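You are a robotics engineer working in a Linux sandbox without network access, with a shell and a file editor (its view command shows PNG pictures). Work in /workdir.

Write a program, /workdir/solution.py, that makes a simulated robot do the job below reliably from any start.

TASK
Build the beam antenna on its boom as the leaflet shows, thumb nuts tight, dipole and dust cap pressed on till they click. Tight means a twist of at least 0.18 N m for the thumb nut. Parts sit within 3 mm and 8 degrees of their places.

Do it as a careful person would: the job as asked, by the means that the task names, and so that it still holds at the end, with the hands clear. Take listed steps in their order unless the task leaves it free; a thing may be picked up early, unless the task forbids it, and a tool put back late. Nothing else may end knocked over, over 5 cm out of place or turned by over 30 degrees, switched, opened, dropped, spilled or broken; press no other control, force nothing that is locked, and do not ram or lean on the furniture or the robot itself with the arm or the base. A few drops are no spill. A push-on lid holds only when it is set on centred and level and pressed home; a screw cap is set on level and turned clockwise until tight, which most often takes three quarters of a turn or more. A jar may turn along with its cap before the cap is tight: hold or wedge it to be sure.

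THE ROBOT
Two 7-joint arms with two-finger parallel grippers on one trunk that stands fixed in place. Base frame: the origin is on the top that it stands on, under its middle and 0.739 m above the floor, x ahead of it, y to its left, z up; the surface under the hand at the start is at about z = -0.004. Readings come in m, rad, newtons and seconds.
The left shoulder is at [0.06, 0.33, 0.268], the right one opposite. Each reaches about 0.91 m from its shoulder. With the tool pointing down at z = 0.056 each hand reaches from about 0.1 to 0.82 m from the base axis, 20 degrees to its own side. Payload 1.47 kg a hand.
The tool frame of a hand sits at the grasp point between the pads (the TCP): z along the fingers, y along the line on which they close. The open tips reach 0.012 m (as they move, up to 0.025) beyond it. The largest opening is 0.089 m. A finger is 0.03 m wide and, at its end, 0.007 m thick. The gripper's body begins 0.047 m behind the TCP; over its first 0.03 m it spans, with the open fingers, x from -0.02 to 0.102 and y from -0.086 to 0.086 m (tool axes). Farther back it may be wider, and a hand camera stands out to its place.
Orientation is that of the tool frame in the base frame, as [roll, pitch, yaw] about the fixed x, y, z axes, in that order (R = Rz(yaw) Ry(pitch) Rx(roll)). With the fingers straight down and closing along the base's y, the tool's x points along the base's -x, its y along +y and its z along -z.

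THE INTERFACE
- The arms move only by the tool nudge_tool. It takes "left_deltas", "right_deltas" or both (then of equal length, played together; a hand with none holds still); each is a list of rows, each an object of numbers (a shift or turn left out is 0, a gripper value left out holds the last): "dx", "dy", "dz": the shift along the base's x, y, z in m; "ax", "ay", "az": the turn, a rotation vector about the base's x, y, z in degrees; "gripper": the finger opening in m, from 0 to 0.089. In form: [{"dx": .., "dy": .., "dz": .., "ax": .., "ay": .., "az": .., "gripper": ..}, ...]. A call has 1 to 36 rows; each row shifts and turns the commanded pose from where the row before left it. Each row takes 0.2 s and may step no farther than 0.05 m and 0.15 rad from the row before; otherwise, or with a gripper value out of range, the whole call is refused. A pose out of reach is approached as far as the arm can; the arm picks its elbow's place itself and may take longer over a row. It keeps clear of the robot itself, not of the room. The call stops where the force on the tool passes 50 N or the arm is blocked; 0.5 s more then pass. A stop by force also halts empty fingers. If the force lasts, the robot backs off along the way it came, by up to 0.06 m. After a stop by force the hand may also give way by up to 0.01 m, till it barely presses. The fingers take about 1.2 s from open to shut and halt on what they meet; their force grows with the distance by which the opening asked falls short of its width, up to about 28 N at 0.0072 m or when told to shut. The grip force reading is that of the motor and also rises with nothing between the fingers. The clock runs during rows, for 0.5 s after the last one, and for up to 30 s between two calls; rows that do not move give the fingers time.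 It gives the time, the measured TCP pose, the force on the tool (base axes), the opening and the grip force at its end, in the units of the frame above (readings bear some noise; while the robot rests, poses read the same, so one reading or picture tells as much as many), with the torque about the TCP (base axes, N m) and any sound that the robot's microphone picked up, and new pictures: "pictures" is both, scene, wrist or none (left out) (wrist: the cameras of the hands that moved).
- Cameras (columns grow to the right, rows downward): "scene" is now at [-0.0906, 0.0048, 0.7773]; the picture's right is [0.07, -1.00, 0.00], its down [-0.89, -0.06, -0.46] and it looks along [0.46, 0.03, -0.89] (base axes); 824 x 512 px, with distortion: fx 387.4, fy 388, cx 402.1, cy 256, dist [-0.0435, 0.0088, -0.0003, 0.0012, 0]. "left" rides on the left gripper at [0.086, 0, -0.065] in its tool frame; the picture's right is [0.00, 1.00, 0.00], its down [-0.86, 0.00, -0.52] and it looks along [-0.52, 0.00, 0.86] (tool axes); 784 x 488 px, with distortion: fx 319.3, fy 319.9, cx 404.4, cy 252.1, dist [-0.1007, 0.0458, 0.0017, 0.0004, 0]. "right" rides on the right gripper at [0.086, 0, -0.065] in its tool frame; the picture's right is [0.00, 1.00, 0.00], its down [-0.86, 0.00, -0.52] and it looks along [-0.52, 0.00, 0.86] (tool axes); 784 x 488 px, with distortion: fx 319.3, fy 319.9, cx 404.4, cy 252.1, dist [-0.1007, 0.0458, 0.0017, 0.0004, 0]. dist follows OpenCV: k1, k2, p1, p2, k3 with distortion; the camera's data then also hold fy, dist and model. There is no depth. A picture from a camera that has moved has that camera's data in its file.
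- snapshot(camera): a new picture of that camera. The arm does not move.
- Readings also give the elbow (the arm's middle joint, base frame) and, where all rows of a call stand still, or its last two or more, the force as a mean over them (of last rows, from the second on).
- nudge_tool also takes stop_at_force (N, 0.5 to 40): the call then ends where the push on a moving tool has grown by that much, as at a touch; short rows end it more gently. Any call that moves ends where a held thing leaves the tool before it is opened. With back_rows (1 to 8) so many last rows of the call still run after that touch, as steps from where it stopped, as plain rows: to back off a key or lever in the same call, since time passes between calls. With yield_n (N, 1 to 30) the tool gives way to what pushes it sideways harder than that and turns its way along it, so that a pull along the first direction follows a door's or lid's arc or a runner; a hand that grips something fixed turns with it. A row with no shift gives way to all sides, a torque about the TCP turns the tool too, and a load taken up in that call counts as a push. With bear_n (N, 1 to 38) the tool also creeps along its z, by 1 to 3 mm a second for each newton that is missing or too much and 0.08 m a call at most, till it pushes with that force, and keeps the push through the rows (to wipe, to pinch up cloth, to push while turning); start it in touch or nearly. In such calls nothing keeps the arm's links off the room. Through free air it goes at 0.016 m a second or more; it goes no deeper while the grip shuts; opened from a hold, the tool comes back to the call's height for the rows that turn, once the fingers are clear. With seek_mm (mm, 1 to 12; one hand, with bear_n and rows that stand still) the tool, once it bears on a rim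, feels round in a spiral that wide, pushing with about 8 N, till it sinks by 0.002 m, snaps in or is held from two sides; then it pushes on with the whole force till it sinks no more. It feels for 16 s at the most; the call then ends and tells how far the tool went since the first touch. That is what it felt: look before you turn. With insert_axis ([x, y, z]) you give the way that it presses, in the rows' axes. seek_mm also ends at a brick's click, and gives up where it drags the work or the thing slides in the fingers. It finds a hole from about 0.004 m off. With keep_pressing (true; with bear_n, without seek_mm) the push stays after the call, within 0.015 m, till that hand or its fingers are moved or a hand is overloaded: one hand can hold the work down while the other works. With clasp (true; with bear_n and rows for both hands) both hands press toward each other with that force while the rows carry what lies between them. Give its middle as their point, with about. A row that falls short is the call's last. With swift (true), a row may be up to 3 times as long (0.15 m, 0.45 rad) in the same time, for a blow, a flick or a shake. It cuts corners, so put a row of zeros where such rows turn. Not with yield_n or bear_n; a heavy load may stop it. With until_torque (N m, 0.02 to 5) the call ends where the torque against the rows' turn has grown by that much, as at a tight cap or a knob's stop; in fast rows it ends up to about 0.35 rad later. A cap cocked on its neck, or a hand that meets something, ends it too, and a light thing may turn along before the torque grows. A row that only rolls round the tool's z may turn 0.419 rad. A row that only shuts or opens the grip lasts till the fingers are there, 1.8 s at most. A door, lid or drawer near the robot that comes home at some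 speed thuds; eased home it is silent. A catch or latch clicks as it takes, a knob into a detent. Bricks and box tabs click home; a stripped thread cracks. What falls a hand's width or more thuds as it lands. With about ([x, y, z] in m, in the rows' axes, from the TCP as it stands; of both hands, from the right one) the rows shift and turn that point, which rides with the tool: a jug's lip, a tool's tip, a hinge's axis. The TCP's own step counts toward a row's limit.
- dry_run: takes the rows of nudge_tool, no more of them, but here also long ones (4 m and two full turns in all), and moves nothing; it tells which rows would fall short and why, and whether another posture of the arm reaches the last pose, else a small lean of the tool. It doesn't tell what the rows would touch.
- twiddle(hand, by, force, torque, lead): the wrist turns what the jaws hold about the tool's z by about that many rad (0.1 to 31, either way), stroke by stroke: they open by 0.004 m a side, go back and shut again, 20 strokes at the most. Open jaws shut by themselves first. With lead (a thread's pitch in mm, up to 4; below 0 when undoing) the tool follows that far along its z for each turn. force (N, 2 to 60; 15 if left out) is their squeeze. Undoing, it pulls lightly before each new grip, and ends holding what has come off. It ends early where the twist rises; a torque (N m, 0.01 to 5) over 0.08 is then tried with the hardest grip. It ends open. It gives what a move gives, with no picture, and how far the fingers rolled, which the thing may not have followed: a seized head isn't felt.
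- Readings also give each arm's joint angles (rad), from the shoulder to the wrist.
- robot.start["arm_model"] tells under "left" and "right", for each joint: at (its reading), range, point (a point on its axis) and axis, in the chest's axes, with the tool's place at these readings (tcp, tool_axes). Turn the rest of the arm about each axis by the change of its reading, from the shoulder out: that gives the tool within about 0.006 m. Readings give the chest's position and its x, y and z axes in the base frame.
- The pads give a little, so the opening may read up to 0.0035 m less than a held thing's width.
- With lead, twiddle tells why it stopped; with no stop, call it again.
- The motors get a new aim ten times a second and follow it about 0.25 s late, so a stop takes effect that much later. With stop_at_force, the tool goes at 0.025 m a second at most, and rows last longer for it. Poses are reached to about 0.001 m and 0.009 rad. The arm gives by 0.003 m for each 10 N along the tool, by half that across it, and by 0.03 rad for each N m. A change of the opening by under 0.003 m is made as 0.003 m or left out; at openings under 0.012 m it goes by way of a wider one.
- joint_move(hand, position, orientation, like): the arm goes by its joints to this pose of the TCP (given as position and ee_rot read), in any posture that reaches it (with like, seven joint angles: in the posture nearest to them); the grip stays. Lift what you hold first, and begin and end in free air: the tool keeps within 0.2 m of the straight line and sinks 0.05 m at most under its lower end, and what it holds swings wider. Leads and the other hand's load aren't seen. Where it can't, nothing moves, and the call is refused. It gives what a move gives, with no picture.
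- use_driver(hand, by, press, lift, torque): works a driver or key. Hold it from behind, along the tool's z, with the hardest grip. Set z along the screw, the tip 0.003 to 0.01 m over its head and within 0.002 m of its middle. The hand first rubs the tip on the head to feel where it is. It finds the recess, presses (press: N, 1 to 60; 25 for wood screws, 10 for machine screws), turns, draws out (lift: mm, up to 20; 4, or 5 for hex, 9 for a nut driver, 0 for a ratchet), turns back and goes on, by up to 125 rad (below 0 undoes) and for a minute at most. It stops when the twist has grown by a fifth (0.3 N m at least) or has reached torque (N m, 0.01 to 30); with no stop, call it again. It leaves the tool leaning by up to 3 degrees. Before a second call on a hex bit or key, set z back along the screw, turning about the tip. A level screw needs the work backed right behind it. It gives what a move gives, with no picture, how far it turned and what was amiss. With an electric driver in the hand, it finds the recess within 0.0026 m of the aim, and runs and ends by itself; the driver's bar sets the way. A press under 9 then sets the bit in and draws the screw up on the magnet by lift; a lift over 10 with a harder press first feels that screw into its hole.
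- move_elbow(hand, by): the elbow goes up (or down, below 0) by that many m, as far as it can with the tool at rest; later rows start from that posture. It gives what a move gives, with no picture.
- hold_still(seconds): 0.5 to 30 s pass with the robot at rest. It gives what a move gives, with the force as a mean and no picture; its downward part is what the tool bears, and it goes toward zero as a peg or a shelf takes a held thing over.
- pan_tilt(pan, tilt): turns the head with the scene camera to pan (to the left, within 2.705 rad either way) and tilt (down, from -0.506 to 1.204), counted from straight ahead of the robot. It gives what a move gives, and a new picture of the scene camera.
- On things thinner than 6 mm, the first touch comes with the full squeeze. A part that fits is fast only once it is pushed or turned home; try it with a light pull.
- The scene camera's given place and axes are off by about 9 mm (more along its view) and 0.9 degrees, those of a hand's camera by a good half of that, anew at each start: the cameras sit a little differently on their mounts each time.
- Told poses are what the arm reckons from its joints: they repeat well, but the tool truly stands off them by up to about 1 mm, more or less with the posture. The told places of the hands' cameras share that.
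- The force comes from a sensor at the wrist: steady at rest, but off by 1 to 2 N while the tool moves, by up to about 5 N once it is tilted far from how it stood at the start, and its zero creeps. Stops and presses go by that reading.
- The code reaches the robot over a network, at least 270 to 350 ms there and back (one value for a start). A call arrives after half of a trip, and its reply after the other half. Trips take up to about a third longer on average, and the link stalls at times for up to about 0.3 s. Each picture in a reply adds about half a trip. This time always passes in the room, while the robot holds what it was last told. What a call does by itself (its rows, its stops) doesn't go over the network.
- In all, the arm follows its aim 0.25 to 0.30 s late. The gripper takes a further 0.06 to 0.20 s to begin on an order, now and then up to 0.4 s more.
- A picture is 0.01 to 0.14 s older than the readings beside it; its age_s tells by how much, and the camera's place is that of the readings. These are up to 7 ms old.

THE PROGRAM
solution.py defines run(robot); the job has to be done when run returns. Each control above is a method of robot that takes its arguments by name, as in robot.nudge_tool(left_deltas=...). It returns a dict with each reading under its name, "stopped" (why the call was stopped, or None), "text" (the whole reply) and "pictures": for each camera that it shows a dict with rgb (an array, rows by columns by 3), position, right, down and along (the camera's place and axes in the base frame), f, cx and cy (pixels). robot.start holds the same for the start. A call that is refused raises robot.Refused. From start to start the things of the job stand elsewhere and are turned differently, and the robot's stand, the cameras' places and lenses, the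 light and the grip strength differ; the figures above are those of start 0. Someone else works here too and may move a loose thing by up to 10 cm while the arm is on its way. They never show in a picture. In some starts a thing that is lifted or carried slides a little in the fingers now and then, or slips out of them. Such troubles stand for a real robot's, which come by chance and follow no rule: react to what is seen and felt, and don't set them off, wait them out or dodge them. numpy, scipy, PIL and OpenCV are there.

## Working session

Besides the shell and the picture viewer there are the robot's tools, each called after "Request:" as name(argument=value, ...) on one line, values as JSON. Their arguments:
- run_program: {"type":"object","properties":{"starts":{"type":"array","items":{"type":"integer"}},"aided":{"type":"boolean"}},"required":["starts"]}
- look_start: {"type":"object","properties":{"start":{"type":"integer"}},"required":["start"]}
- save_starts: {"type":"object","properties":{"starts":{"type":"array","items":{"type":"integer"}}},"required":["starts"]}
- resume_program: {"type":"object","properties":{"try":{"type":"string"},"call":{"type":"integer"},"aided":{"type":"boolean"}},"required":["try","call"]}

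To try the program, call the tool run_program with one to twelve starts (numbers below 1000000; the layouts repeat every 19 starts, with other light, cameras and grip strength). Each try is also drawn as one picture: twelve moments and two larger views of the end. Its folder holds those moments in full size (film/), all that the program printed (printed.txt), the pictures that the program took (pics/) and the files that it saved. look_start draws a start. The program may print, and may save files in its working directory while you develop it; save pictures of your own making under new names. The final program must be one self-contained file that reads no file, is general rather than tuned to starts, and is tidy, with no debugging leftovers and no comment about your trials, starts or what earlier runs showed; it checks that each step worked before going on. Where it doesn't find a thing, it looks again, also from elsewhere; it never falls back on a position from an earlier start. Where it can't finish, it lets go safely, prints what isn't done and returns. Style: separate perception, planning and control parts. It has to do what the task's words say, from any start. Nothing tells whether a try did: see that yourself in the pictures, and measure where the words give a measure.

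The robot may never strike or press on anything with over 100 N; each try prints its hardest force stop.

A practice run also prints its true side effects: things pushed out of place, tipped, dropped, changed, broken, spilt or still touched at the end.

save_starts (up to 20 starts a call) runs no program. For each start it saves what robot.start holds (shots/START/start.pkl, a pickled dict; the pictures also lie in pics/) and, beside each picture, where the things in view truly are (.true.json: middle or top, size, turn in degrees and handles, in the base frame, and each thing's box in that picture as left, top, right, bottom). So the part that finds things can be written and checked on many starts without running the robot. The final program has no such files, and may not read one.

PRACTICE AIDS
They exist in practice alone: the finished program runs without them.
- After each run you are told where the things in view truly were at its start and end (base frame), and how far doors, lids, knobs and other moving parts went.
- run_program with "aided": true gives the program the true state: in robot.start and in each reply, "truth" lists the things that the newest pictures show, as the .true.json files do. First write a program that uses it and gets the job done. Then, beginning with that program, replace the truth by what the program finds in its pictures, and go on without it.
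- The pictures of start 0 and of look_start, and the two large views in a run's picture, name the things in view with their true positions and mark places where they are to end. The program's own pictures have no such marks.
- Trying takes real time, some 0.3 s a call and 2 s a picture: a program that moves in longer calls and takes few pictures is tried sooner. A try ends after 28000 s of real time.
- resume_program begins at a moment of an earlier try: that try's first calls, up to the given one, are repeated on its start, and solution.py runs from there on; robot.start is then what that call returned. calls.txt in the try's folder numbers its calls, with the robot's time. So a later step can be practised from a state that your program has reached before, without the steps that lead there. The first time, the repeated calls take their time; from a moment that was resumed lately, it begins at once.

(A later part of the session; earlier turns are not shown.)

```bash
cd /workdir && cat src/f_plan.py
```

```text
def box(frame, x, y, z):
    """An obstacle with the given ranges (mm) in a frame."""
    ranges = np.array([x, y, z]) * MM
    return frame @ pose(ranges.mean(1)), np.abs(np.diff(ranges)[:, 0]) / 2


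def box_corners(obstacle):
    frame, half = obstacle
    return apply(frame, block(*np.outer(half, (-1, 1))))


class Sighting:
    """A place where a loose part seems to lie; each view that agrees adds to its votes."""

    def __init__(self, kind, place, votes):
        self.kind, self.place, self.votes = kind, place, votes

    def is_at(self, kind, place):
        return self.kind is kind and length(self.place[:2, 3] - place[:2, 3]) < (0.06 if kind.long else 0.022)


class Bench:
    """What is known to stand on the bench. Its frame is where the boom first stood, square to the wall."""

    X_RANGE, Y_RANGE = (-0.53, 0.66), (-0.42, 0.35)

    def __init__(self, boom, shoulders):
        self.frame = self.boom = boom
        self.shoulders = shoulders
        self.leaflet = self.board = self.rack = None
        self.built = []
        self.loose = []
        self.failed_grips = []
        self.clutter = False

    @property
    def level(self):
        return self.boom[2, 3]

    def foot_box(self):
        return box(self.boom, (-113, 107), (-60, 60), (0, 15))

    def boom_boxes(self):
        boxes = [box(self.boom, (-194, 194), (-10.5, 10.5), (49, BOOM_TOP)),
                 box(self.boom, (-23, 17), (-20, 20), (15, 50)),
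                 box(self.boom, (SOCKET_PLACE - 15, SOCKET_PLACE + 15), (-20, 20), (BOOM_TOP, SOCKET_TOP))]
        boxes += [box(self.boom, (x - 3, x + 3), (-3, 3), (BOOM_TOP, STUD_TOP)) for x in STUD_PLACES]
        return boxes + [box(self.boom @ seat.place, *ranges) for seat in self.built for ranges in seat.kind.bounds]

    @staticmethod
    def mast_boxes():
        return [box(np.eye(4), (-55, 55), (-55, 55), (-10, 25)), box(np.eye(4), (-60, 75), (-28, 28), (25, 135)),
                box(pose(0.12 * Z, turn(-9.5 * DEG * Y)), (-30, 25), (-25, 25), (0, 400))]

    def leaflet_boxes(self, depth=3):
        """The leaflet's stand, with its slanting panel taken to be this thick."""
        panel = self.leaflet @ pose(-96 * MM * Y, turn(62.1 * DEG * X))
        return [box(panel, (-211, 211), (0, 299), (-depth, 2)), box(self.leaflet, (-211, 211), (-96, 97), (0, 2)),
                box(self.leaflet, (-110, 110), (0, 97), (0, 170))]

    def plate_boxes(self):
        """The dark patches under the arms."""
        return [box(pose([*s[:2], self.level]), (-94, 84), (-68, 68), (0, 8)) for s in self.shoulders]

    def furniture(self):
        """The wall, the neighbouring jobs, the head, and the larger things of this job."""
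        boxes = [box(self.frame, (-2000, 2000), (358, 900), (0, 2000)),
                 box(self.frame, (660, 1500), (-350, 360), (0, 200)),
                 box(self.frame, (820, 1500), (150, 360), (0, 280)),
                 box(self.frame, (-1500, -518), (-110, 140), (0, 40)),
                 box(self.frame, (-555, -515), (65, 115), (0, 92)),
                 box(self.frame, (-1500, -760), (-200, 140), (0, 100)),
                 box(self.frame, (-1500, -700), (140, 360), (0, 280)),
                 box(np.eye(4), (-170, -20), (-60, 60), (450, 860)),
                 box(self.board, (-95, 95), (-100, 100), (0, 8)), self.foot_box()]
        boxes += [box(self.rack, *ranges) for ranges in RACK_BLOCKS if self.rack is not None]
        return boxes + self.boom_boxes() + self.mast_boxes() + self.leaflet_boxes(130)

    def obstacles(self):
        parts = [box(s.place, *ranges) for s in self.loose if s.votes > 1.2 for ranges in s.kind.bounds]
        return self.furniture() + parts

    def height_over(self, points):
        """How far points are from what a part could lie on."""
        return np.minimum(points[..., 2] - self.level, box_distance(self.furniture(), points))

    def distance(self, points):
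        """How far points are from the bench top, from all on it, and from the zones kept free around the arms' feet."""
        zone = np.interp(points[..., 2] / MM, (0, 25, 40, 100, 135, 200), (65, 69, 79, 76, 55, -200)) * MM
        return np.min([points[..., 2] - self.level, box_distance(self.obstacles(), points)]
                      + [length((points - shoulder)[..., :2]) - zone for shoulder in self.shoulders], 0)

    def masks(self, view):
        """Pixels that show tall furniture; those that show dark plates; and those on top of the boom's foot."""
        groups = (self.boom_boxes() + self.mast_boxes() + self.leaflet_boxes(), self.plate_boxes() + [self.foot_box()],
                  [box(self.boom, (-107, 101), (-54, 54), (14, 15))])
        return [view.silhouette([fine_edges(box_corners(b)) for b in boxes], np.eye(4), 2) for boxes in groups]

    def note(self, top):
        """Takes in what a top view shows, and doubts what it should show but does not."""
        self.clutter = np.where(top.open, top.coloured, self.clutter)
        confirmed = []
        wanted = dict.fromkeys(seat.kind for seat in SEATS if seat not in self.built)
        for kind in wanted:
            for place, suits in top.spots(kind):
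                if length((place[:3, 3] - self.shoulders)[:, :2]).min() < 68 * MM:
                    continue
                sighting = next((s for s in self.loose if s.is_at(kind, place)), None)
                if sighting is None:
                    sighting = Sighting(kind, place, 0)
                    self.loose.append(sighting)
                if 3 * suits > 0.8 * sighting.votes:
                    sighting.place = place
                sighting.votes = max(sighting.votes, min(sighting.votes + suits, 3 * suits))
                confirmed.append(sighting)
        for sighting in self.loose:
            if sighting not in confirmed and top.sees(sighting.place[:3, 3]):
                sighting.votes -= 1
        self.loose = [s for s in self.loose if s.votes > 0 and s.kind in wanted]

    def forget(self, kind, place):
        """Drops the sightings that a part with this pose accounts for."""
        def within(sighting):
            return kind.shape.distance(apply(inverse(place), sighting.place[None, :3, 3]))[0] < 6 * MM
        self.loose = [s for s in self.loose if not s.is_at(kind, place) and not within(s)]

    def distrust(self, tool):
        """An extra cost for a tool pose that is like one at which a grip has failed."""
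        cost = 0
        for failed in self.failed_grips:
            change = inverse(failed) @ tool
            turns = np.arccos(np.clip([abs(change[1, 1]), change[2, 2]], -1, 1))
            cost += 5 * np.exp(-length(np.r_[change[:3, 3] / (7 * MM), turns / (25 * DEG)]) ** 2)
        return cost

    def doubt_around(self, place):
        for sighting in self.loose:
            if length(sighting.place[:3, 3] - place[:3, 3]) < 0.1:
                sighting.votes = min(sighting.votes, 0.1)

    def expect(self, kind, place):
        self.forget(kind, place)
        self.loose.append(Sighting(kind, place, 3.5))

    def free_room(self, points):
        """How much bare bench, with no part of the antenna to come over it, lies around the spots under the points."""
        boxes = self.obstacles() + [box(self.boom, (-200, 200), (-90, 90), (-100, 100))]
        clutter = np.pad(cv2.erode(self.clutter.astype(np.uint8), brush(5))[1:-1, 1:-1], 1, constant_values=1)
        cells = (apply(inverse(self.frame), points)[..., :2] - [self.X_RANGE[0], self.Y_RANGE[0]]) / TopView.CELL
        columns, rows = np.clip(cells, 0, np.array(clutter.shape[::-1]) - 1).astype(int).T
        rooms = [cv2.distanceTransform(1 - clutter, cv2.DIST_L2, 3)[rows, columns].T * TopView.CELL,
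                 box_distance(boxes, points * [1, 1, 0] + self.level * Z), points[..., 0] - 0.06]
        return np.min(rooms + [length((points - shoulder)[..., :2]) - 0.14 for shoulder in self.shoulders], 0)

    def free_spots(self, room, near):
        """A few spots on the bench that are near a point and have about this much room."""
        x, y = np.meshgrid(np.arange(*self.X_RANGE, 0.04), np.arange(*self.Y_RANGE, 0.04))
        spots = apply(self.frame, np.c_[x.ravel(), y.ravel(), 0 * x.ravel()])
        return spots[np.argsort(length(spots - near) + 12 * np.maximum(room - self.free_room(spots), 0))[:14:2]]


def box_distance(boxes, points):
    nearest = np.inf
    for frame, half in boxes:
        over = np.abs((points - frame[:3, 3]) @ frame[:3, :3]) - half
        outside = np.maximum(over, 0)
        depth = np.minimum(np.maximum(np.maximum(over[..., 0], over[..., 1]), over[..., 2]), 0)
        nearest = np.minimum(nearest, np.sqrt(np.einsum("...i,...i", outside, outside)) + depth)
    return nearest


def fine_edges(corners):
    """Points on all lines between the corners, so that a large box can be drawn through a bending lens."""
    shares = np.linspace(0, 0.5, 4)[:, None, None, None]
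    return (corners * shares + corners[:, None] * (1 - shares)).reshape(-1, 3)


def tool_axes(approach, closing):
    return np.stack([np.cross(closing, approach), closing, approach], 1)


def downward(azimuth, lean=0.0):
    """Tool axes with the fingers down and the camera toward the azimuth; a lean lifts the camera."""
    return tool_axes(-Z, bearing(azimuth - np.pi / 2)) @ turn(lean * Y)


class Planner:
    """Chooses postures and ways for one arm that keep clear of the bench and of the robot.

    The more setbacks a step has had, the more its choices stray from the cheapest one.
    """

    def __init__(self, arm, bench, posture, opening, load, other_balls, setbacks):
        self.arm, self.bench, self.posture, self.other_balls = arm, bench, posture, other_balls
        self.load, self.on_tool = load, np.r_[hand_balls(opening), load]
        self.delicate = FINGER_BALLS + len(load)
        self.setbacks = setbacks

    def hand_gaps(self, tools):
        """Room around the gripper's body, and around its fingers and load, at the tool poses."""
        middles = self.on_tool[:, :3] @ tools[:, :3, :3].transpose(0, 2, 1) + tools[:, None, :3, 3]
        gaps = self.bench.distance(middles) - self.on_tool[:, 3]
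        return gaps[:, :-self.delicate].min(1), gaps[:, -self.delicate:].min(1)

    def gaps(self, postures):
        """Room between the arm and the bench's things, and between the arm and the robot."""
        middles, radii, links = self.arm.balls(postures, self.on_tool)
        moving = links > 2
        to_bench = (self.bench.distance(middles[:, moving]) - radii[moving] - 8 * MM * (links[moving] < 7)).min(1)
        others, other_radii = self.other_balls
        far, near = links > 4, links < 3
        return to_bench, np.minimum(
            ball_gap(middles[:, moving], radii[moving], others[None], other_radii),
            ball_gap(middles[:, far], radii[far], middles[:, near], radii[near]))

    def ranked(self, tools, costs, room=3 * MM):
        """(cost, number, posture) for those tool poses that the arm can take, the cheapest first."""
        tools = np.array(tools)
        costs = costs + 0.3 * min(self.setbacks, 4) * np.random.default_rng(self.setbacks).random(len(tools))
        body, fingers = self.hand_gaps(tools)
        left, found = np.flatnonzero((body > max(room, 2 * MM)) & (fingers > room)), []
        for swivels in ((0,), (0.5, -0.5, 1.0, -1.0)):
            if len(left) == 0:
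                break
            numbers, swivel = np.repeat(left, len(swivels)), np.tile(swivels, len(left))
            postures, good = self.arm.reach(tools[numbers], swivel)
            if not good.any():
                continue
            numbers, postures = numbers[good], postures[good]
            to_bench, to_robot = self.gaps(postures)
            strain = (8 * np.maximum(0.25 - self.arm.room(postures), 0) + 100 * np.maximum(0.03 - to_robot, 0)
                      + 2 * np.maximum(0.8 - postures[:, 3], 0) + 6 * np.maximum(postures[:, 3] - 2.95, 0)
                      + 2 * np.maximum(0.4 - np.abs(postures[:, 5]), 0))
            total = (costs[numbers] + strain + 60 * np.maximum(room + 0.015 - body[numbers], 0)
                     + 0.5 * np.abs(postures[:, 2]) + 0.1 * np.abs(postures - self.posture).max(1))
            clear = (to_bench > room) & (to_robot > 4 * MM)
            found += zip(total[clear], numbers[clear], postures[clear])
            left = np.setdiff1d(left, numbers[clear & (strain < 0.3)])
            left = left[costs[left] < min((f[0] for f in found), default=np.inf)]
        return sorted(found, key=lambda f: f[0])

    def looks(self, target, size, camera, distances, apart=()):
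        """Ranked postures from which the hand's camera has a free sight of a target, away from earlier eyes."""
        tools, costs = [], []
        for azimuth, lean, distance in itertools.product(range(0, 360, 30), (-25, -10, 5, 20, 35), distances):
            axes = downward(azimuth * DEG, lean * DEG)
            tools.append(pose(target - axes @ apply(camera, distance * Z), axes))
            costs.append(((lean - 10) / 28) ** 2 + 8 * (distance - distances[0]))
        tools, costs = np.array(tools), np.array(costs)
        eyes = (tools @ camera)[:, :3, 3]
        shares = np.linspace(0.2, 0.9, 12)
        lines = target + (eyes - target)[:, None] * shares[:, None]
        free = box_distance(self.bench.furniture(), lines)
        for shoulder in self.bench.shoulders:
            free = np.minimum(free, length((lines - shoulder)[..., :2]) - 0.05)
        costs += 300 * np.maximum(size * (1 - shares) - free, 0).max(1)
        for eye in apart:
            costs += 6 * np.maximum(0.5 - angle_between(eyes - target, eye - target), 0)
        order = np.argsort(costs)
        return [posture for _, _, posture in self.ranked(tools[order], costs[order], 12 * MM)]

    def looks_from(self, target, camera, azimuth, lean, distance):
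        """Ranked postures from which the hand's camera sees a target from about this side."""
        changes = np.array(list(itertools.product((0, 0.25, -0.25, 0.5, -0.5), (0, 0.17, 0.35), (0, 0.04))))
        axes = [downward(azimuth + a, lean + b) for a, b, _ in changes]
        tools = [pose(target - a @ apply(camera, (distance + c) * Z), a) for a, c in zip(axes, changes[:, 2])]
        return [posture for _, _, posture in self.ranked(tools, np.abs(changes) @ [0.6, 0.6, 3], 0.025)]

    def overviews(self, target, camera):
        """Ranked postures from which the hand's camera looks down on a wide stretch around a target."""
        tools, costs = [], []
        for azimuth, lean, distance in itertools.product(range(0, 360, 30), (25, 10, -5), (0.36, 0.3, 0.44)):
            axes = downward(azimuth * DEG, lean * DEG)
            tools.append(pose(target - axes @ apply(camera, distance * unit([0, -0.12, 1])), axes))
            costs.append((25 - lean) / 30 + 5 * abs(distance - 0.36))
        return [posture for _, _, posture in self.ranked(tools, costs, 0.03)]

    def backed_off(self, posture, by, room):
        """The posture after a straight shift of the tool; None if that way is not clear."""
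        tool = self.arm.tools(posture)[0]
        goals = np.array([shifted(tool, share * by) for share in np.linspace(0, 1, max(8, int(length(by) / 0.007)))])
        postures, good = self.arm.solve(goals, [posture] * len(goals))
        to_bench, to_robot = self.gaps(postures)
        smooth = np.abs(np.diff(postures, axis=0)).max() < 0.15
        clear = to_bench.min() > 0.7 * room and to_robot.min() > 3 * MM
        return postures[-1] if good.all() and smooth and clear else None

    def retreat(self):
        """A short shift, upward if that may be, which gives the hand more room; none where it has enough."""
        tool = self.arm.tools(self.posture)[0]
        ways = [Z, -tool[:3, 2]] + [bearing(a * DEG) + rise * Z for rise in (1, 0.1) for a in range(0, 360, 45)]
        for way in 0.04 * unit(ways):
            body, fingers = self.hand_gaps(np.array([shifted(tool, share * way) for share in np.linspace(0, 1, 9)]))
            gaps = np.minimum(body, fingers)
            if gaps[0] < 0.015 and gaps[-1] > gaps[0] + 2 * MM and body.min() > min(body[0] - MM, 2 * MM):
                return way
        return np.zeros(3)

    def sidestep(self, by):
        """The least level shift after which the tool can be drawn back so far without its load catching the boom."""
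        load = apply(self.arm.tools(self.posture)[0], self.load[:, :3])
        swept = load + np.linspace(0.3, 1.2, 12)[:, None, None] * by
        for reach, angle in itertools.product((0, 0.012, 0.025, 0.045, 0.07), range(0, 360, 30)):
            aside = reach * bearing(angle * DEG)
            if box_distance(self.bench.boom_boxes(), swept + aside).min() > 5 * MM:
                if reach == 0 or self.backed_off(self.posture, aside, MM) is not None:
                    return aside
        return np.zeros(3)

    def _straight(self, a, b, ends, room):
        """Whether all joints may turn evenly from one posture to the other; near the way's ends less room will do."""
        postures = np.linspace(a, b, int(np.abs((b - a) * [3, 3, 2, 2, 1, 1, 0.6]).max() / 0.06) + 3)
        for gaps, wanted in zip(self.gaps(np.r_[ends, postures]), (room, 0.6 * room)):
            eased = gaps[:2, None] - 1.5 * MM + 1.6 * room * np.abs(postures - ends[:, None]).max(2)
            if (gaps[2:] < np.minimum(wanted, eased.min(0))).any():
                return False
        return True

    def _legs(self, a, b):
        """Stops on the way from one posture to the other, between which the tool goes fairly straight."""
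        places = self.arm.tools(np.linspace(a, b, 15))[:, :3, 3]
        chord = np.linspace(places[0], places[-1], len(places))
        if length(places - chord).max() < 0.17 and places[:, 2].min() > chord[:, 2].min() - 0.035:
            return [b]
        return self._legs(a, (a + b) / 2) + self._legs((a + b) / 2, b)

    def _stops(self, ends):
        """The ends of a way, and postures above and beside them through which it may lead."""
        stops = list(ends)
        for posture, tool in zip(ends, self.arm.tools(ends)):
            outward = unit((tool[:3, 3] - self.arm.shoulder) * [1, 1, 0])
            shifts = [-0.06 * tool[:3, 2], 0.06 * Z, 0.13 * Z, 0.22 * Z, 0.12 * (Z + outward), 0.12 * (Z - outward),
                      0.1 * (Z + X), 0.1 * (Z - X), 0.1 * (Z + Y), 0.1 * (Z - Y)]
            postures, good = self.arm.solve([shifted(tool, s) for s in shifts], [posture] * len(shifts))
            stops += list(postures[good])
            stops += [np.array([posture[0] + posture[2], -0.5, 0, 2.35, 0, 1.3, roll]) for roll in ends[:, 6]]
        stops += [np.array([0, lift, 0, 1.8 - lift, 0, 1.3, roll]) for lift in (-0.3, -0.8) for roll in ends[:, 6]]
        return stops

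    def _route(self, stops, room):
        """The numbers of the stops on the shortest clear route from the first to the second, or None."""
        cost = np.abs((stops - stops[:, None]) * [1.5, 1.5, 1, 1, 1, 1, 0.5]).max(2) + 0.6
        frontier, reached = [(0.0, [0])], set()
        while frontier:
            frontier.sort(key=lambda f: -f[0] - cost[f[1][-1], 1] * (f[1][-1] != 1))
            spent, route = frontier.pop()
            if route[-1] in reached or (len(route) > 1 and not self._straight(*stops[route[-2:]], stops[:2], room)):
                continue
            if route[-1] == 1:
                return route
            reached.add(route[-1])
            frontier += [(spent + cost[route[-1], i], route + [i]) for i in range(len(stops)) if i not in reached]
        return None

    def way(self, goal, room, trail):
        """Postures that lead to the goal with this much room around the arm, maybe back along a trail; or None."""
        stops = np.array(self._stops(np.array([self.posture, goal])) + trail)
        route = self._route(stops, room)
        return route and [leg for a, b in zip(route, route[1:]) for leg in self._legs(stops[a], stops[b])]


def ball_gap(a, a_radii, b, b_radii):
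    """The least gap between two sets of balls, for each posture."""
    squares = (a * a).sum(2)[:, :, None] + (b * b).sum(2)[:, None] - 2 * a @ b.transpose(0, 2, 1)
    return (np.sqrt(np.maximum(squares, 0)) - a_radii[:, None] - b_radii).min((1, 2))


FROM_BELOW = 128 * DEG


class Grip:
    """A way to hold a part: the tool's pose in the part's axes, and the part's width there.

    The tool may come rolled about the part's y; the jaws then turn the part square as they shut.
    """

    def __init__(self, square, width, cost, roll=0.0):
        self.square, self.width, self.cost = square, width, cost
        self.tool = pose(axes=turn(roll * Y)) @ square


def grips(kind, down):
    """Ways to take a part as it lies; down is given in its axes."""
    found = []

    def add(axes, tips, width, cost, give=4.5, rolls=(0,)):
        slant = angle_between(axes[:, 2], down)
        for shallow in np.linspace(0, 1, 4) if slant < 62 * DEG else ():
            tool = pose(tips - (tip_reach(width) + shallow * give * MM) * axes[:, 2], axes)
            total = cost + 0.5 * slant + abs(axes[:, 1] @ down) + 2 * shallow ** 2
            found.extend(Grip(tool, width, total + abs(roll) / 6, roll * DEG) for roll in rolls)

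    for (closing, width), lean in itertools.product(kind.jaws, np.arange(-165, 181, 15) * DEG):
        axes = tool_axes(-Z, closing) @ turn(lean * Y)
        most = 7 if abs(lean) > FROM_BELOW else 9
        aside = np.clip(14 * np.sin(lean), -most, most) * MM * axes[:, 0]
        if lean == 0:
            add(axes, kind.tips * Z, width, 20 * width)
        elif abs(lean) > FROM_BELOW:
            add(axes, kind.shape.pieces[0].mean(0) + 3 * MM * axes[:, 2] + aside, width, 5 + 2 * (np.pi - abs(lean)))
        else:
            tips = min(-kind.tips + MM, 4 * MM) * axes[:, 2] + aside
            add(axes, tips, width, 2.5 + abs(lean) + (0 if -50 * DEG < lean < 95 * DEG else 6))
    if kind.flat:
        thickness, reach = kind.flat
        for end, edge, lean, out in itertools.product((1, -1), (1, -1), (0, -15, -30), (56, 66, 48)):
            axes = tool_axes(edge * X, edge * end * Z) @ turn(lean * DEG * Y)
            tips = np.array([edge * reach, end * out, 0]) * MM
            add(axes, tips, thickness * MM, 6 - lean / 20 + abs(out - 58) / 10, reach + 2, (0, 10, -10))
    return found


def is_awkward(kind, cost):
    """Whether a grip costs so much that the part had better be slid elsewhere first."""
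    return cost > (20 if kind.long else 9)


def squared(held, grip):
    """A part's pose in the hand once the shut jaws have centred it and turned it square to them."""
    pads = pose(0.018 * Z)
    held = pads @ pose(axes=align(held[:3, :3] @ grip.square[:3, 1], Y)) @ inverse(pads) @ held
    held[1, 3] = inverse(grip.square)[1, 3]
    return held


def free_slides(kind, place, bench):
    """Level shifts that a lying part can make without meeting anything, first those that give it most room."""
    points = apply(place, kind.shape.samples)
    points[:, 2] = np.maximum(points[:, 2], points[:, 2].min() + 4 * MM)
    shifts = np.array([reach * bearing(heading(place[:3, 1]) + angle * DEG)
                       for reach in (0.03, 0.055, 0.085, 0.13) for angle in range(0, 360, 90 if kind.long else 30)])
    gaps = box_distance(bench.obstacles(), points + np.linspace(0, 1, 15)[:, None, None, None] * shifts[:, None]).min(2)
    merits = np.minimum(bench.free_room(points + shifts[:, None]), 0.03).mean(1) - 0.4 * length(shifts)
    return [shifts[i] for i in np.argsort(-merits) if gaps[:, i].min() >= np.clip(gaps[0, i], -2 * MM, MM)]


def shoving_poses(kind, place, way, on_top):
    """Tool poses, and their costs, with the shut fingers just behind a lying part, or else on top of it."""
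    frame = np.array([way, np.cross(Z, way), Z])
    corners, middle = apply(place, kind.shape.corners) @ frame.T, frame @ place[:3, 3]
    low, high = corners.min(0), corners.max(0)
    balls = hand_balls(0)[-FINGER_BALLS:]
    spins = range(0, 360, 30 if on_top else 90)
    tools, costs = [], []
    for spin, lean, roll in itertools.product(spins, range(-70, 71, 10), range(-42, 43, 7)):
        axes = turn(spin * DEG * Z) @ turn(roll * DEG * Y) @ tool_axes(-Z, X) @ turn(lean * DEG * Y)
        middles = balls[:, :3] @ axes.T
        heights = middles[:, 2] - balls[:, 3]
        x, y, _ = middle - middles[heights < heights.min() + (3 if on_top else 8) * MM].mean(0)
        if on_top:
            spots = [(x, y, high[2] + 1.5 * MM - heights.min())]
        else:
            front = (middles[:, 0] + balls[:, 3])[heights < heights.min() + high[2] - low[2]].max()
            spots = [(low[0] - 3 * MM - front, y + aside * MM, low[2] + 4 * MM - heights.min()) for aside in (0, 5, -5)]
        tools += [pose(frame.T @ spot, frame.T @ axes) for spot in spots]
        costs += [abs(lean) / 15 + abs(roll) / 25 + abs(spot[1] - y) / (3 * MM) for spot in spots]
    return tools, costs


def laying_poses(kind, held, opening, bench, near):
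    """Poses near a point, with their costs, in which a held part can be let go; upright and with no drop is best."""
    found = []
    axis = Y if kind.long else held[1, :3]
    balls = hand_balls(opening)
    middles = apply(inverse(held), balls[:, :3])
    spots = bench.free_spots(kind.shape.radius + (0 if kind.long else 0.04), near)
    for tilt, cost in ((0, 0), (12, 0.5), (-12, 0.5), (24, 1.5), (-24, 1.5), (90, 5), (-90, 5), (180, 6)):
        tilted = turn(tilt * DEG * axis)
        under = -(kind.shape.corners @ tilted[2]).min()
        drop = max(0, (balls[:, 3] - middles @ tilted[2]).max() - under)
        if tilted[2] @ held[2, :3] < -0.4 and drop < 0.015:
            found += [(pose(spot + (under + drop + 4 * MM) * Z, bench.frame[:3, :3] @ turn(angle * DEG * Z) @ tilted),
                       cost + drop / (5 * MM)) for spot in spots for angle in range(0, 360, 45)]
    rooms = bench.free_room(np.array([apply(place, kind.shape.samples) for place, _ in found])).min(1) if found else []
    return [(place, cost + 30 * max(0.035 - room, 0)) for (place, cost), room in zip(found, rooms) if room > 0.01]


def taking_grips(kind, held, width):
    """Ways for the other hand to take a part that is held by its flat end, or from below."""
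    giver = inverse(held)
    if kind.long and abs(held[1, 2]) > 0.5:
        return [min((g for g in grips(kind, -Z) if g.tool[1, 0] * giver[1, 3] < 0), key=lambda g: g.cost)]
    if kind.long:
        return [min((g for g in grips(kind, edge) if g.tool[1, 3] * giver[1, 0] < -0.02), key=lambda g: g.cost)
                for edge in (X, -X)]
    # The fingers come aslant, so that just their corners go in between the jaws that hold the part.
    reached = apply(giver, [[x, 0, tip_reach(width)] for x in (-0.013, 0.013)])[:, 2].max()
    corner = max(reached - width / 2 + 3.5 * MM, -4.5 * MM) * Z
    found = []
    for closing in np.outer((1, -1), unit(np.cross(Z, giver[:3, 1]))):
        across = max(kind.jaws, key=lambda jaws: jaws[0] @ closing)[1]
        axes = tool_axes(-Z, closing) @ turn(45 * DEG * Y)
        found.append(Grip(pose(corner - axes @ [-0.015, 0, tip_reach(across)], axes), across, 0))
    return found


def meetings(options, held, boom, toward):
    """Where two hands can both hold a part: the taker's grip, its tool's pose, the giver's, and a cost."""
    found = []
    for grip, swing, slant, roll in itertools.product(options, (0, -25, 25, -50, 50), (30, 45, 60, 75), range(4)):
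        outward = bearing(toward + swing * DEG)
        back = np.sin(slant * DEG) * outward + np.cos(slant * DEG) * Z
        taker = pose(axes=tool_axes(-back, np.cross(Z, outward)) @ turn(roll * np.pi / 2 * Z))
        giver = taker @ inverse(grip.tool) @ inverse(held)
        cost = abs(swing) / 100 + (slant * DEG) ** 2 + angle_between(giver[:3, 2], -Z) ** 2
        for along, across, height in itertools.product((0, -0.08, 0.08), (-0.1, -0.04, 0.03), (0.17, 0.22, 0.28)):
            place = apply(boom, [0, across, height]) * [1, 0, 1] + along * Y
            if giver[2, 2] < 0.1:
                found.append((grip, shifted(taker, place), shifted(giver, place), cost + 5 * height))
    return found
```

```bash
cd /workdir && sed -n 1,400p src/h_job.py
```

```text
# ======================================================================
# The job
# ======================================================================

class Scout:
    """Takes the cameras where they are needed, and keeps the bench's record."""

    def __init__(self, link, hands):
        self.link, self.hands = link, hands
        self.bench = None
        self.head_mount = np.eye(4)

    def head_view(self, picture):
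        view = View(picture, self.head_mount)
        for hand in self.hands:
            view.cover(*hand.balls())
        return view

    def head_views(self):
        for pan in (0, -0.5, 0.5):
            self.link.call("pan_tilt", pan=pan, tilt=1.08)
            self.link.call("hold_still", seconds=0.5)
            yield self.head_view(self.link.picture("scene"))

    def set_up(self):
        """Finds the boom and the furniture, measures the hand cameras' mounts, and surveys the bench."""
        for view in itertools.chain([self.head_view(self.link.readings["pictures"]["scene"])], self.head_views()):
            boom = find_boom(view)
            if boom is not None:
                break
        else:
            raise Trouble("the boom was not found")
        self.bench = Bench(levelled(boom), [hand.arm.shoulder for hand in self.hands])
        self._find_furniture(view)
        for hand in self.hands:
            hand.bench = self.bench
        for hand in self.hands:
            hand.other.park()
            self._calibrate(hand)
            self.bench.frame = self.bench.boom = hand.boom
            level_on_boom(view, hand.boom)
            self._find_furniture(view)
            self.sweep(hand)
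        self.head_mount = inverse(view.told) @ view.pose

    def _find_furniture(self, view):
        boom = self.bench.boom
        self.bench.leaflet = find_flat(view, LEAFLET, boom @ pose([-0.02, 0.24, 0]), (0.15, 0.15))
        self.bench.board = find_flat(view, BOARD, boom @ pose([0.33, 0.02, 0]), (0.12, 0.12))

    def _calibrate(self, hand):
        target = apply(self.bench.boom, 0.05 * Z)
        outward = heading(target - hand.arm.shoulder)
        views, tools = [], []
        for around, lean, distance in ((-135, 10, 0.24), (-60, 0, 0.22), (0, 25, 0.26), (60, 5, 0.2), (135, 15, 0.24),
                                       (90, 20, 0.3), (30, 10, 0.3), (-30, 10, 0.3), (-90, 20, 0.3)):
            postures = hand.planner().looks_from(target, hand.camera, outward + around * DEG, lean * DEG, distance)
            with contextlib.suppress(Trouble):
                hand.travel(postures)
                views.append(hand.view())
                tools.append(hand.pose)
            if len(views) >= 5:
                guess, _ = max((scan(view, BOOM, self.bench.boom, (0.03, 0.03), 3 * MM, 3 * DEG, DEG)
                                for view in views[-5:]), key=lambda found: found[1])
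                hand.mount, hand.boom = calibrate(views, tools, hand.opening, guess)
                if support(views, BOOM, hand.boom) > 0.55:
                    return
        raise Trouble(f"the {hand.side} camera does not show the boom clearly")

    def look(self, hand, postures):
        hand.travel(postures)
        top = TopView(hand.view(), self.bench)
        self.bench.note(top)
        return top

    def sweep(self, hand, targets=((0.08, -0.14), (0.12, 0.12), (0.4, 0.14), (0.4, -0.12))):
        """Looks over the hand's own half of the bench."""
        side = -np.sign(hand.arm.shoulder[1])
        for x, y in targets:
            with contextlib.suppress(Trouble):
                self.look(hand, hand.planner().overviews(apply(self.bench.frame, [side * x, y, 0]), hand.camera))

    def ready(self, hand):
        hand.other.park()
        if hand.kind is None and hand.opening < WIDE_OPEN - 4 * MM:
            hand.grip(WIDE_OPEN)

    def _searches(self):
        """Looks ever farther afield."""
        yield
        for view in self.head_views():
            self.bench.note(TopView(view, self.bench))
            yield
        near = (0.05, -0.12), (0.25, 0), (0.05, 0.1)
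        far = (0.42, 0.22), (0.45, -0.05), (0.45, -0.3), (0.15, -0.3)
        for targets in (near, far):
            for hand in self.hands:
                self.ready(hand)
                self.sweep(hand, targets)
                yield

    def locate(self, kind):
        """Finds a loose part; gives the hand that is near it, its pose and that hand's views of it."""
        empty = []
        for round_, _ in enumerate(self._searches()):
            for _ in range(4):
                likely = [s for s in self.bench.loose if s.kind is kind and s.votes > 0.8 - 0.11 * round_
                          and not any(s.is_at(kind, place) for place in empty)]
                if not likely:
                    break
                spot = max(likely, key=lambda s: s.votes).place
                hand = min(self.hands, key=lambda h: length(h.arm.shoulder - spot[:3, 3]))
                found = self.examine(hand, kind, spot)
                if found:
                    self._note_rack(spot, found[1])
                    return hand, *found
                self.bench.loose = [s for s in self.bench.loose if not s.is_at(kind, spot)]
                empty.append(spot)
        raise Trouble(f"no loose {kind.name} was found")

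    def _note_rack(self, spot, views):
        around = self.bench.frame @ pose([-0.35, 0, 0], turn(10 * DEG * Z))
        if length(spot[:3, 3] - around[:3, 3]) < 0.3:
            rack, merit = find_rack(views, around)
            if merit > 0.28:
                self.bench.rack = rack

    def examine(self, hand, kind, spot):
        """The pose of the part near a spot, seen from two sides, and those views; None if there is none."""
        self.ready(hand)
        distances = (0.23, 0.28) if kind.long else (0.17, 0.21, 0.26)
        eyes, seen = [], []
        for _ in range(6):
            postures = hand.planner().looks(spot[:3, 3], 0.025, hand.camera, distances, eyes)
            if not postures or len(eyes) > len(seen) + 1:
                break
            top = self.look(hand, postures)
            eyes.append(top.view.eye)
            near = [(length(place[:2, 3] - spot[:2, 3]), suits, place) for place, suits in top.spots(kind)]
            far, _, place = min(near, key=lambda n: n[0] - 0.1 * n[1], default=(np.inf, 0, None))
            if far > 0.15:
                continue
            if far > (0.06 if kind.long else 0.025):
                eyes, seen = eyes[-1:] if far < 0.06 else [], []
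            spot = place
            if far < 0.06:
                seen.append((top.view, spot[:3, 3]))
            if len(seen) > 1:
                views, points = zip(*seen[-2:])
                middle = meeting_point(views, points, spot[:3, 3])
                place, merit = identify(views, kind, pose(middle, spot[:3, :3]), self.bench)
                least = min(support([view], kind.shape, place) for view in views)
                if merit > max(0.75 - 0.06 * len(seen), 0.48) and least > 0.3:
                    return place, list(views)
        return None

    def look_again(self, hand, kind, place, views):
        """The part's pose with one more view, which must not show that it has gone from where it lay."""
        views.append(hand.view(length(place[:3, 3] - (hand.pose @ hand.camera)[:3, 3])))
        if len(edge_votes(views[-1:], kind.shape, place)) < 25:
            return place
        if best_fit(views[-1:], kind.shape, [place], leeway(1, 1.5), (7, 5, 3, 2))[1] > 0.28:
            return refine(views, kind.shape, place)
        if hand.other.kind:
            return place
        self.bench.note(TopView(views[-1], self.bench))
        raise Trouble(f"the {kind.name} has been moved")

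    def _boom_view(self, hand, view, mask_built):
        parts = [(seat.kind, hand.boom @ seat.place) for seat in self.bench.built if mask_built]
        for kind, place in parts + ([(hand.kind, hand.part)] if hand.kind else []):
            view.blocked |= view.silhouette(kind.shape.pieces, place, 4)
        return view

    def boom_in(self, hand, view, seat):
        """The boom as this close view has it; None if it is no longer where it was."""
        boom, merit = follow_boom([self._boom_view(hand, view, True)], hand.boom, 0)
        shift = step_between(hand.boom @ seat.place, boom @ seat.place)[:3]
        return boom if merit > 0.35 and length(shift) < 2.5 * MM else None

    def find_boom_again(self, hand):
        views = []
        for _ in range(4):
            eyes = [view.eye for view in views]
            hand.travel(hand.planner().looks(apply(hand.boom, 0.13 * Z), 0.01, hand.camera, (0.24, 0.3), eyes))
            views.append(self._boom_view(hand, hand.view(), False))
            boom, merit = follow_boom(views[-3:], hand.boom, 0.12)
            if len(views) > 1 and merit > 0.4:
                hand.other.boom = boom @ inverse(hand.boom) @ hand.other.boom
                hand.boom = self.bench.boom = boom
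                return
        raise Trouble("the boom was not found again")

    def on_seat(self, hand, seat):
        """How far above its seat the part stands, seen from where the hand is; None if it does not show there."""
        place = hand.boom @ seat.place
        guesses = [shifted(place, height * Z) for height in np.arange(0, seat.rest + 3 * MM, 2 * MM)]
        stiffness = leeway((0.2, 0.2, 2), (0.3, 0.3, 2))
        found, merit = best_fit([hand.view()], seat.kind.shape, guesses, stiffness, (6, 4, 3, 2, 2))
        return found[2, 3] - place[2, 3] if merit > 0.3 else None

    def near_seat(self, hand, seat):
        """The pose of a part on or near its seat, seen from two sides, and those views; None if there is none."""
        self.ready(hand)
        place, views = hand.boom @ seat.place, []
        for _ in range(2):
            target = place[:3, 3] + 0.01 * Z
            hand.travel(hand.planner().looks(target, 0, hand.camera, (0.2, 0.25), [view.eye for view in views]))
            views.append(hand.view())
        guesses = [place @ pose(height * Z, turn(angle * DEG * Z))
                   for height in np.arange(0, seat.entry + MM, 4 * MM) for angle in (0, -6, 6, -15, 15)]
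        found, merit = best_fit(views, seat.kind.shape, guesses, leeway((1, 1, 3), 4), (7, 5, 3, 2, 2))
        return (found, views) if merit > 0.3 else None


class Handler:
    """Picks parts up, passes them from hand to hand and lays them down."""

    def __init__(self, scout):
        self.scout, self.bench = scout, scout.bench

    def fetch(self, kind, shunned=None):
        """Finds such a part and picks it up; gives the hand, which is the better placed one unless that is shunned."""
        hand, place, views = self.scout.locate(kind)
        self.bench.forget(kind, place)
        cost, other_cost = self._plan(hand, kind, place)[0], np.inf
        if cost > 2.5 or hand is shunned:
            other_cost = self._plan(hand.other, kind, place, hand.balls(hand.parked()))[0]
        hemmed_in = min(cost, other_cost) == np.inf or len(self.bench.failed_grips) > 2
        if hemmed_in or is_awkward(kind, min(cost, other_cost)):
            if any(self._shove(one, kind, place, on_top) for on_top in (False, True) for one in (hand, hand.other)):
                raise Trouble(f"the {kind.name} had to be slid into the open")
        if hemmed_in:
            self.bench.doubt_around(place)
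        if other_cost + 5 * (hand.other is shunned) < cost + 5 * (hand is shunned) - 1:
            hand = hand.other
            place, views = self.scout.examine(hand, kind, place) or (place, views)
        self.pick(hand, kind, place, views)
        return hand

    def _plan_shove(self, hand, kind, place, on_top):
        """A shift after which the hand can grip the part, the tool's pose before it and the posture to start from."""
        parked, room = hand.other.balls(hand.other.parked()), 0.5 * MM
        planner = hand.planner(0, parked)
        for shift in free_slides(kind, place, self.bench):
            if is_awkward(kind, self._plan(hand, kind, shifted(place, shift), parked)[0]):
                continue
            tools, costs = shoving_poses(kind, place, unit(shift), on_top)
            for _, i, posture in planner.ranked(tools, costs, room)[:40]:
                back = -0.06 * tools[i][:3, 2]
                start, end = planner.backed_off(posture, back, room), planner.backed_off(posture, shift, room)
                if start is not None and end is not None and planner.backed_off(end, back, room) is not None:
                    return shift, tools[i], start
        return None

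    def _shove(self, hand, kind, place, on_top):
        """Slides a hemmed-in part with the shut fingers, from behind or by its top; gives whether there is a way."""
        plan = self._plan_shove(hand, kind, place, on_top)
        if plan is None:
            return False
        shift, tool, start = plan
        self.bench.expect(kind, place)
        hand.other.park()
        hand.grip(0)
        hand.travel([start])
        hand.approach(tool)
        if on_top:
            hand.touch_down(6 * MM)
        goal = shifted(hand.pose, shift)
        for _ in range(4):
            if not hand.move(goal, 3 * MM, stop_at_force=5)["stopped"]:
                break
        self.bench.forget(kind, place)
        self.bench.expect(kind, shifted(place, -hand.offset(tool)[0]))
        self.bench.failed_grips = []
        hand.shift(-0.06 * tool[:3, 2], 5 * MM, stop_at_force=8)
        return True

    @staticmethod
    def _plan(hand, kind, place, other_balls=None):
        """The cost of the best grip; and that grip, the opening before it and the posture to start from, or None."""
        options, found = grips(kind, -place[2, :3]), []
        for (spare, extra), width in itertools.product(((16, 0), (10, 1)), {grip.width for grip in options}):
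            some = [grip for grip in options if grip.width == width]
            planner = hand.planner(width + spare * MM, other_balls)
            costs = [grip.cost + extra + hand.bench.distrust(place @ grip.tool) for grip in some]
            ranked = planner.ranked([place @ grip.tool for grip in some], costs, 1.2 * MM)
            found += [(cost, some[i], width + spare * MM, posture, planner) for cost, i, posture in ranked[:20]]
        for cost, grip, opening, posture, planner in sorted(found, key=lambda f: f[0]):
            start = planner.backed_off(posture, -0.05 * (place @ grip.tool)[:3, 2], 1.2 * MM)
            if start is not None:
                return cost, (grip, opening, start)
        return np.inf, None

    def pick(self, hand, kind, place, views):
        self.bench.forget(kind, place)
        try:
            _, plan = self._plan(hand, kind, place)
            if plan is None:
                raise Trouble(f"no grip on the {kind.name} is in reach")
            above = self._take(hand, kind, place, views, *plan)
        except Trouble:
            self.bench.expect(kind, place)
            raise
        hand.shift(4 * MM * Z)
        aside = hand.planner().sidestep(hand.offset(above)[0])
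        if aside.any():
            hand.shift(aside, 5 * MM, stop_at_force=6)
        hand.move(shifted(above, aside), 5 * MM, stop_at_force=8)
        self.inspect(hand)

    def _take(self, hand, kind, place, views, grip, opening, start):
        """Goes in from the start posture and shuts the jaws on the part; gives the pose that it came from."""
        self.bench.failed_grips.append(place @ grip.tool)
        hand.grip(opening)
        hand.travel([start])
        above = hand.pose
        try:
            place = self.scout.look_again(hand, kind, place, views)
            if hand.move(place @ grip.tool, 5 * MM, stop_at_force=4)["stopped"]:
                raise Trouble(f"the hand met something beside the {kind.name}")
            hand.settle(place @ grip.tool)
            if length(hand.offset(place @ grip.tool)[0]) > 3 * MM:
                raise Trouble(f"the hand does not get to the {kind.name}")
            place = self.scout.look_again(hand, kind, place, views)
            if length(hand.offset(place @ grip.tool)[0]) > 1.5 * MM:
                hand.settle(place @ grip.tool)
            held = squared(inverse(hand.pose) @ place, grip)
            hand.grip(grip.width - 10 * MM)
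            if abs(hand.opening - grip.width) > 2.5 * MM:
                hand.grip(opening)
                raise Trouble(f"the fingers missed the {kind.name}")
        except Trouble:
            hand.move(above)
            raise
        hand.kind, hand.held, hand.width = kind, held, grip.width
        self.bench.failed_grips = []
        return above

    @staticmethod
    def inspect(hand, least=0.0):
        """Finds how the part now sits in the hand, which has to show at least so clearly; gives the view."""
        view = hand.view()
        if hand.has_lost_part():
            raise Trouble(f"the {hand.kind.name} slipped out of the fingers")
        if not hand.holds_by_end():
            hand.held, merit = find_in_hand(view, hand.kind.shape, hand.pose, hand.held)
            if merit < least:
                raise Trouble(f"the {hand.kind.name} has shifted in the fingers")
        return view

    @staticmethod
    def _plan_meeting(giver):
        """The giver's posture, and the other hand's grip, its opening before it and its posture to start from."""
        taker = giver.other
        options = taking_grips(giver.kind, giver.held, giver.width)
        opening = options[0].width + 20 * MM
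        toward = heading(taker.arm.shoulder - giver.arm.shoulder)
        chosen, taking, giving, costs = zip(*meetings(options, giver.held, giver.boom, toward))
        alone = taker.planner(opening, giver.balls(giver.parked()))
        taker_costs = {i: cost for cost, i, _ in reversed(alone.ranked(taking, costs, 0.02))}
        both = [(cost + taker_costs[i] - costs[i], i, posture)
                for cost, i, posture in giver.planner().ranked(giving, costs, 0.02) if i in taker_costs]
        for _, i, posture in sorted(both, key=lambda b: b[0])[:40]:
            planner = taker.planner(opening, giver.balls(posture, with_fingers=False))
            for _, _, there in planner.ranked([taking[i]], [0], 0.02):
                start = planner.backed_off(there, -0.06 * taking[i][:3, 2], 0.02)
                if start is not None:
                    return posture, chosen[i], opening, start
        raise Trouble("the hands cannot meet")

    def pass_on(self, giver):
        """Lets the other hand take the part from another side; gives that hand."""
        taker = giver.other
        taker.park()
        posture, *plan = self._plan_meeting(giver)
        giver.travel([posture])
        self.inspect(giver)
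        self._take(taker, giver.kind, giver.part, [], *plan)
        giver.release(giver.width + 14 * MM)
        giver.shift(giver.pose[:3, :3] @ [0.02, 0, -0.06], 0.01)
        giver.park()
        self.inspect(taker)
        return taker

    def put_down(self, hand, for_other=False):
        """Lays the held part on a free spot of the bench, as nearly upright as the grip allows."""
        kind, opening = hand.kind, hand.width + 10 * MM
        near = hand.arm.shoulder * [1, 0 if for_other else 0.4, 0] + 0.2 * X
        options = laying_poses(kind, hand.held, opening, self.bench, near)
        planner = hand.planner(opening)
        tools = [place @ inverse(hand.held) for place, _ in options]
        for _, i, posture in planner.ranked(tools, [cost for _, cost in options], 3 * MM)[:40] if options else ():
            start = planner.backed_off(posture, 0.05 * Z, 3 * MM)
            if start is not None:
                break
        else:
            raise Trouble(f"there is no place to lay the {kind.name} down")
```

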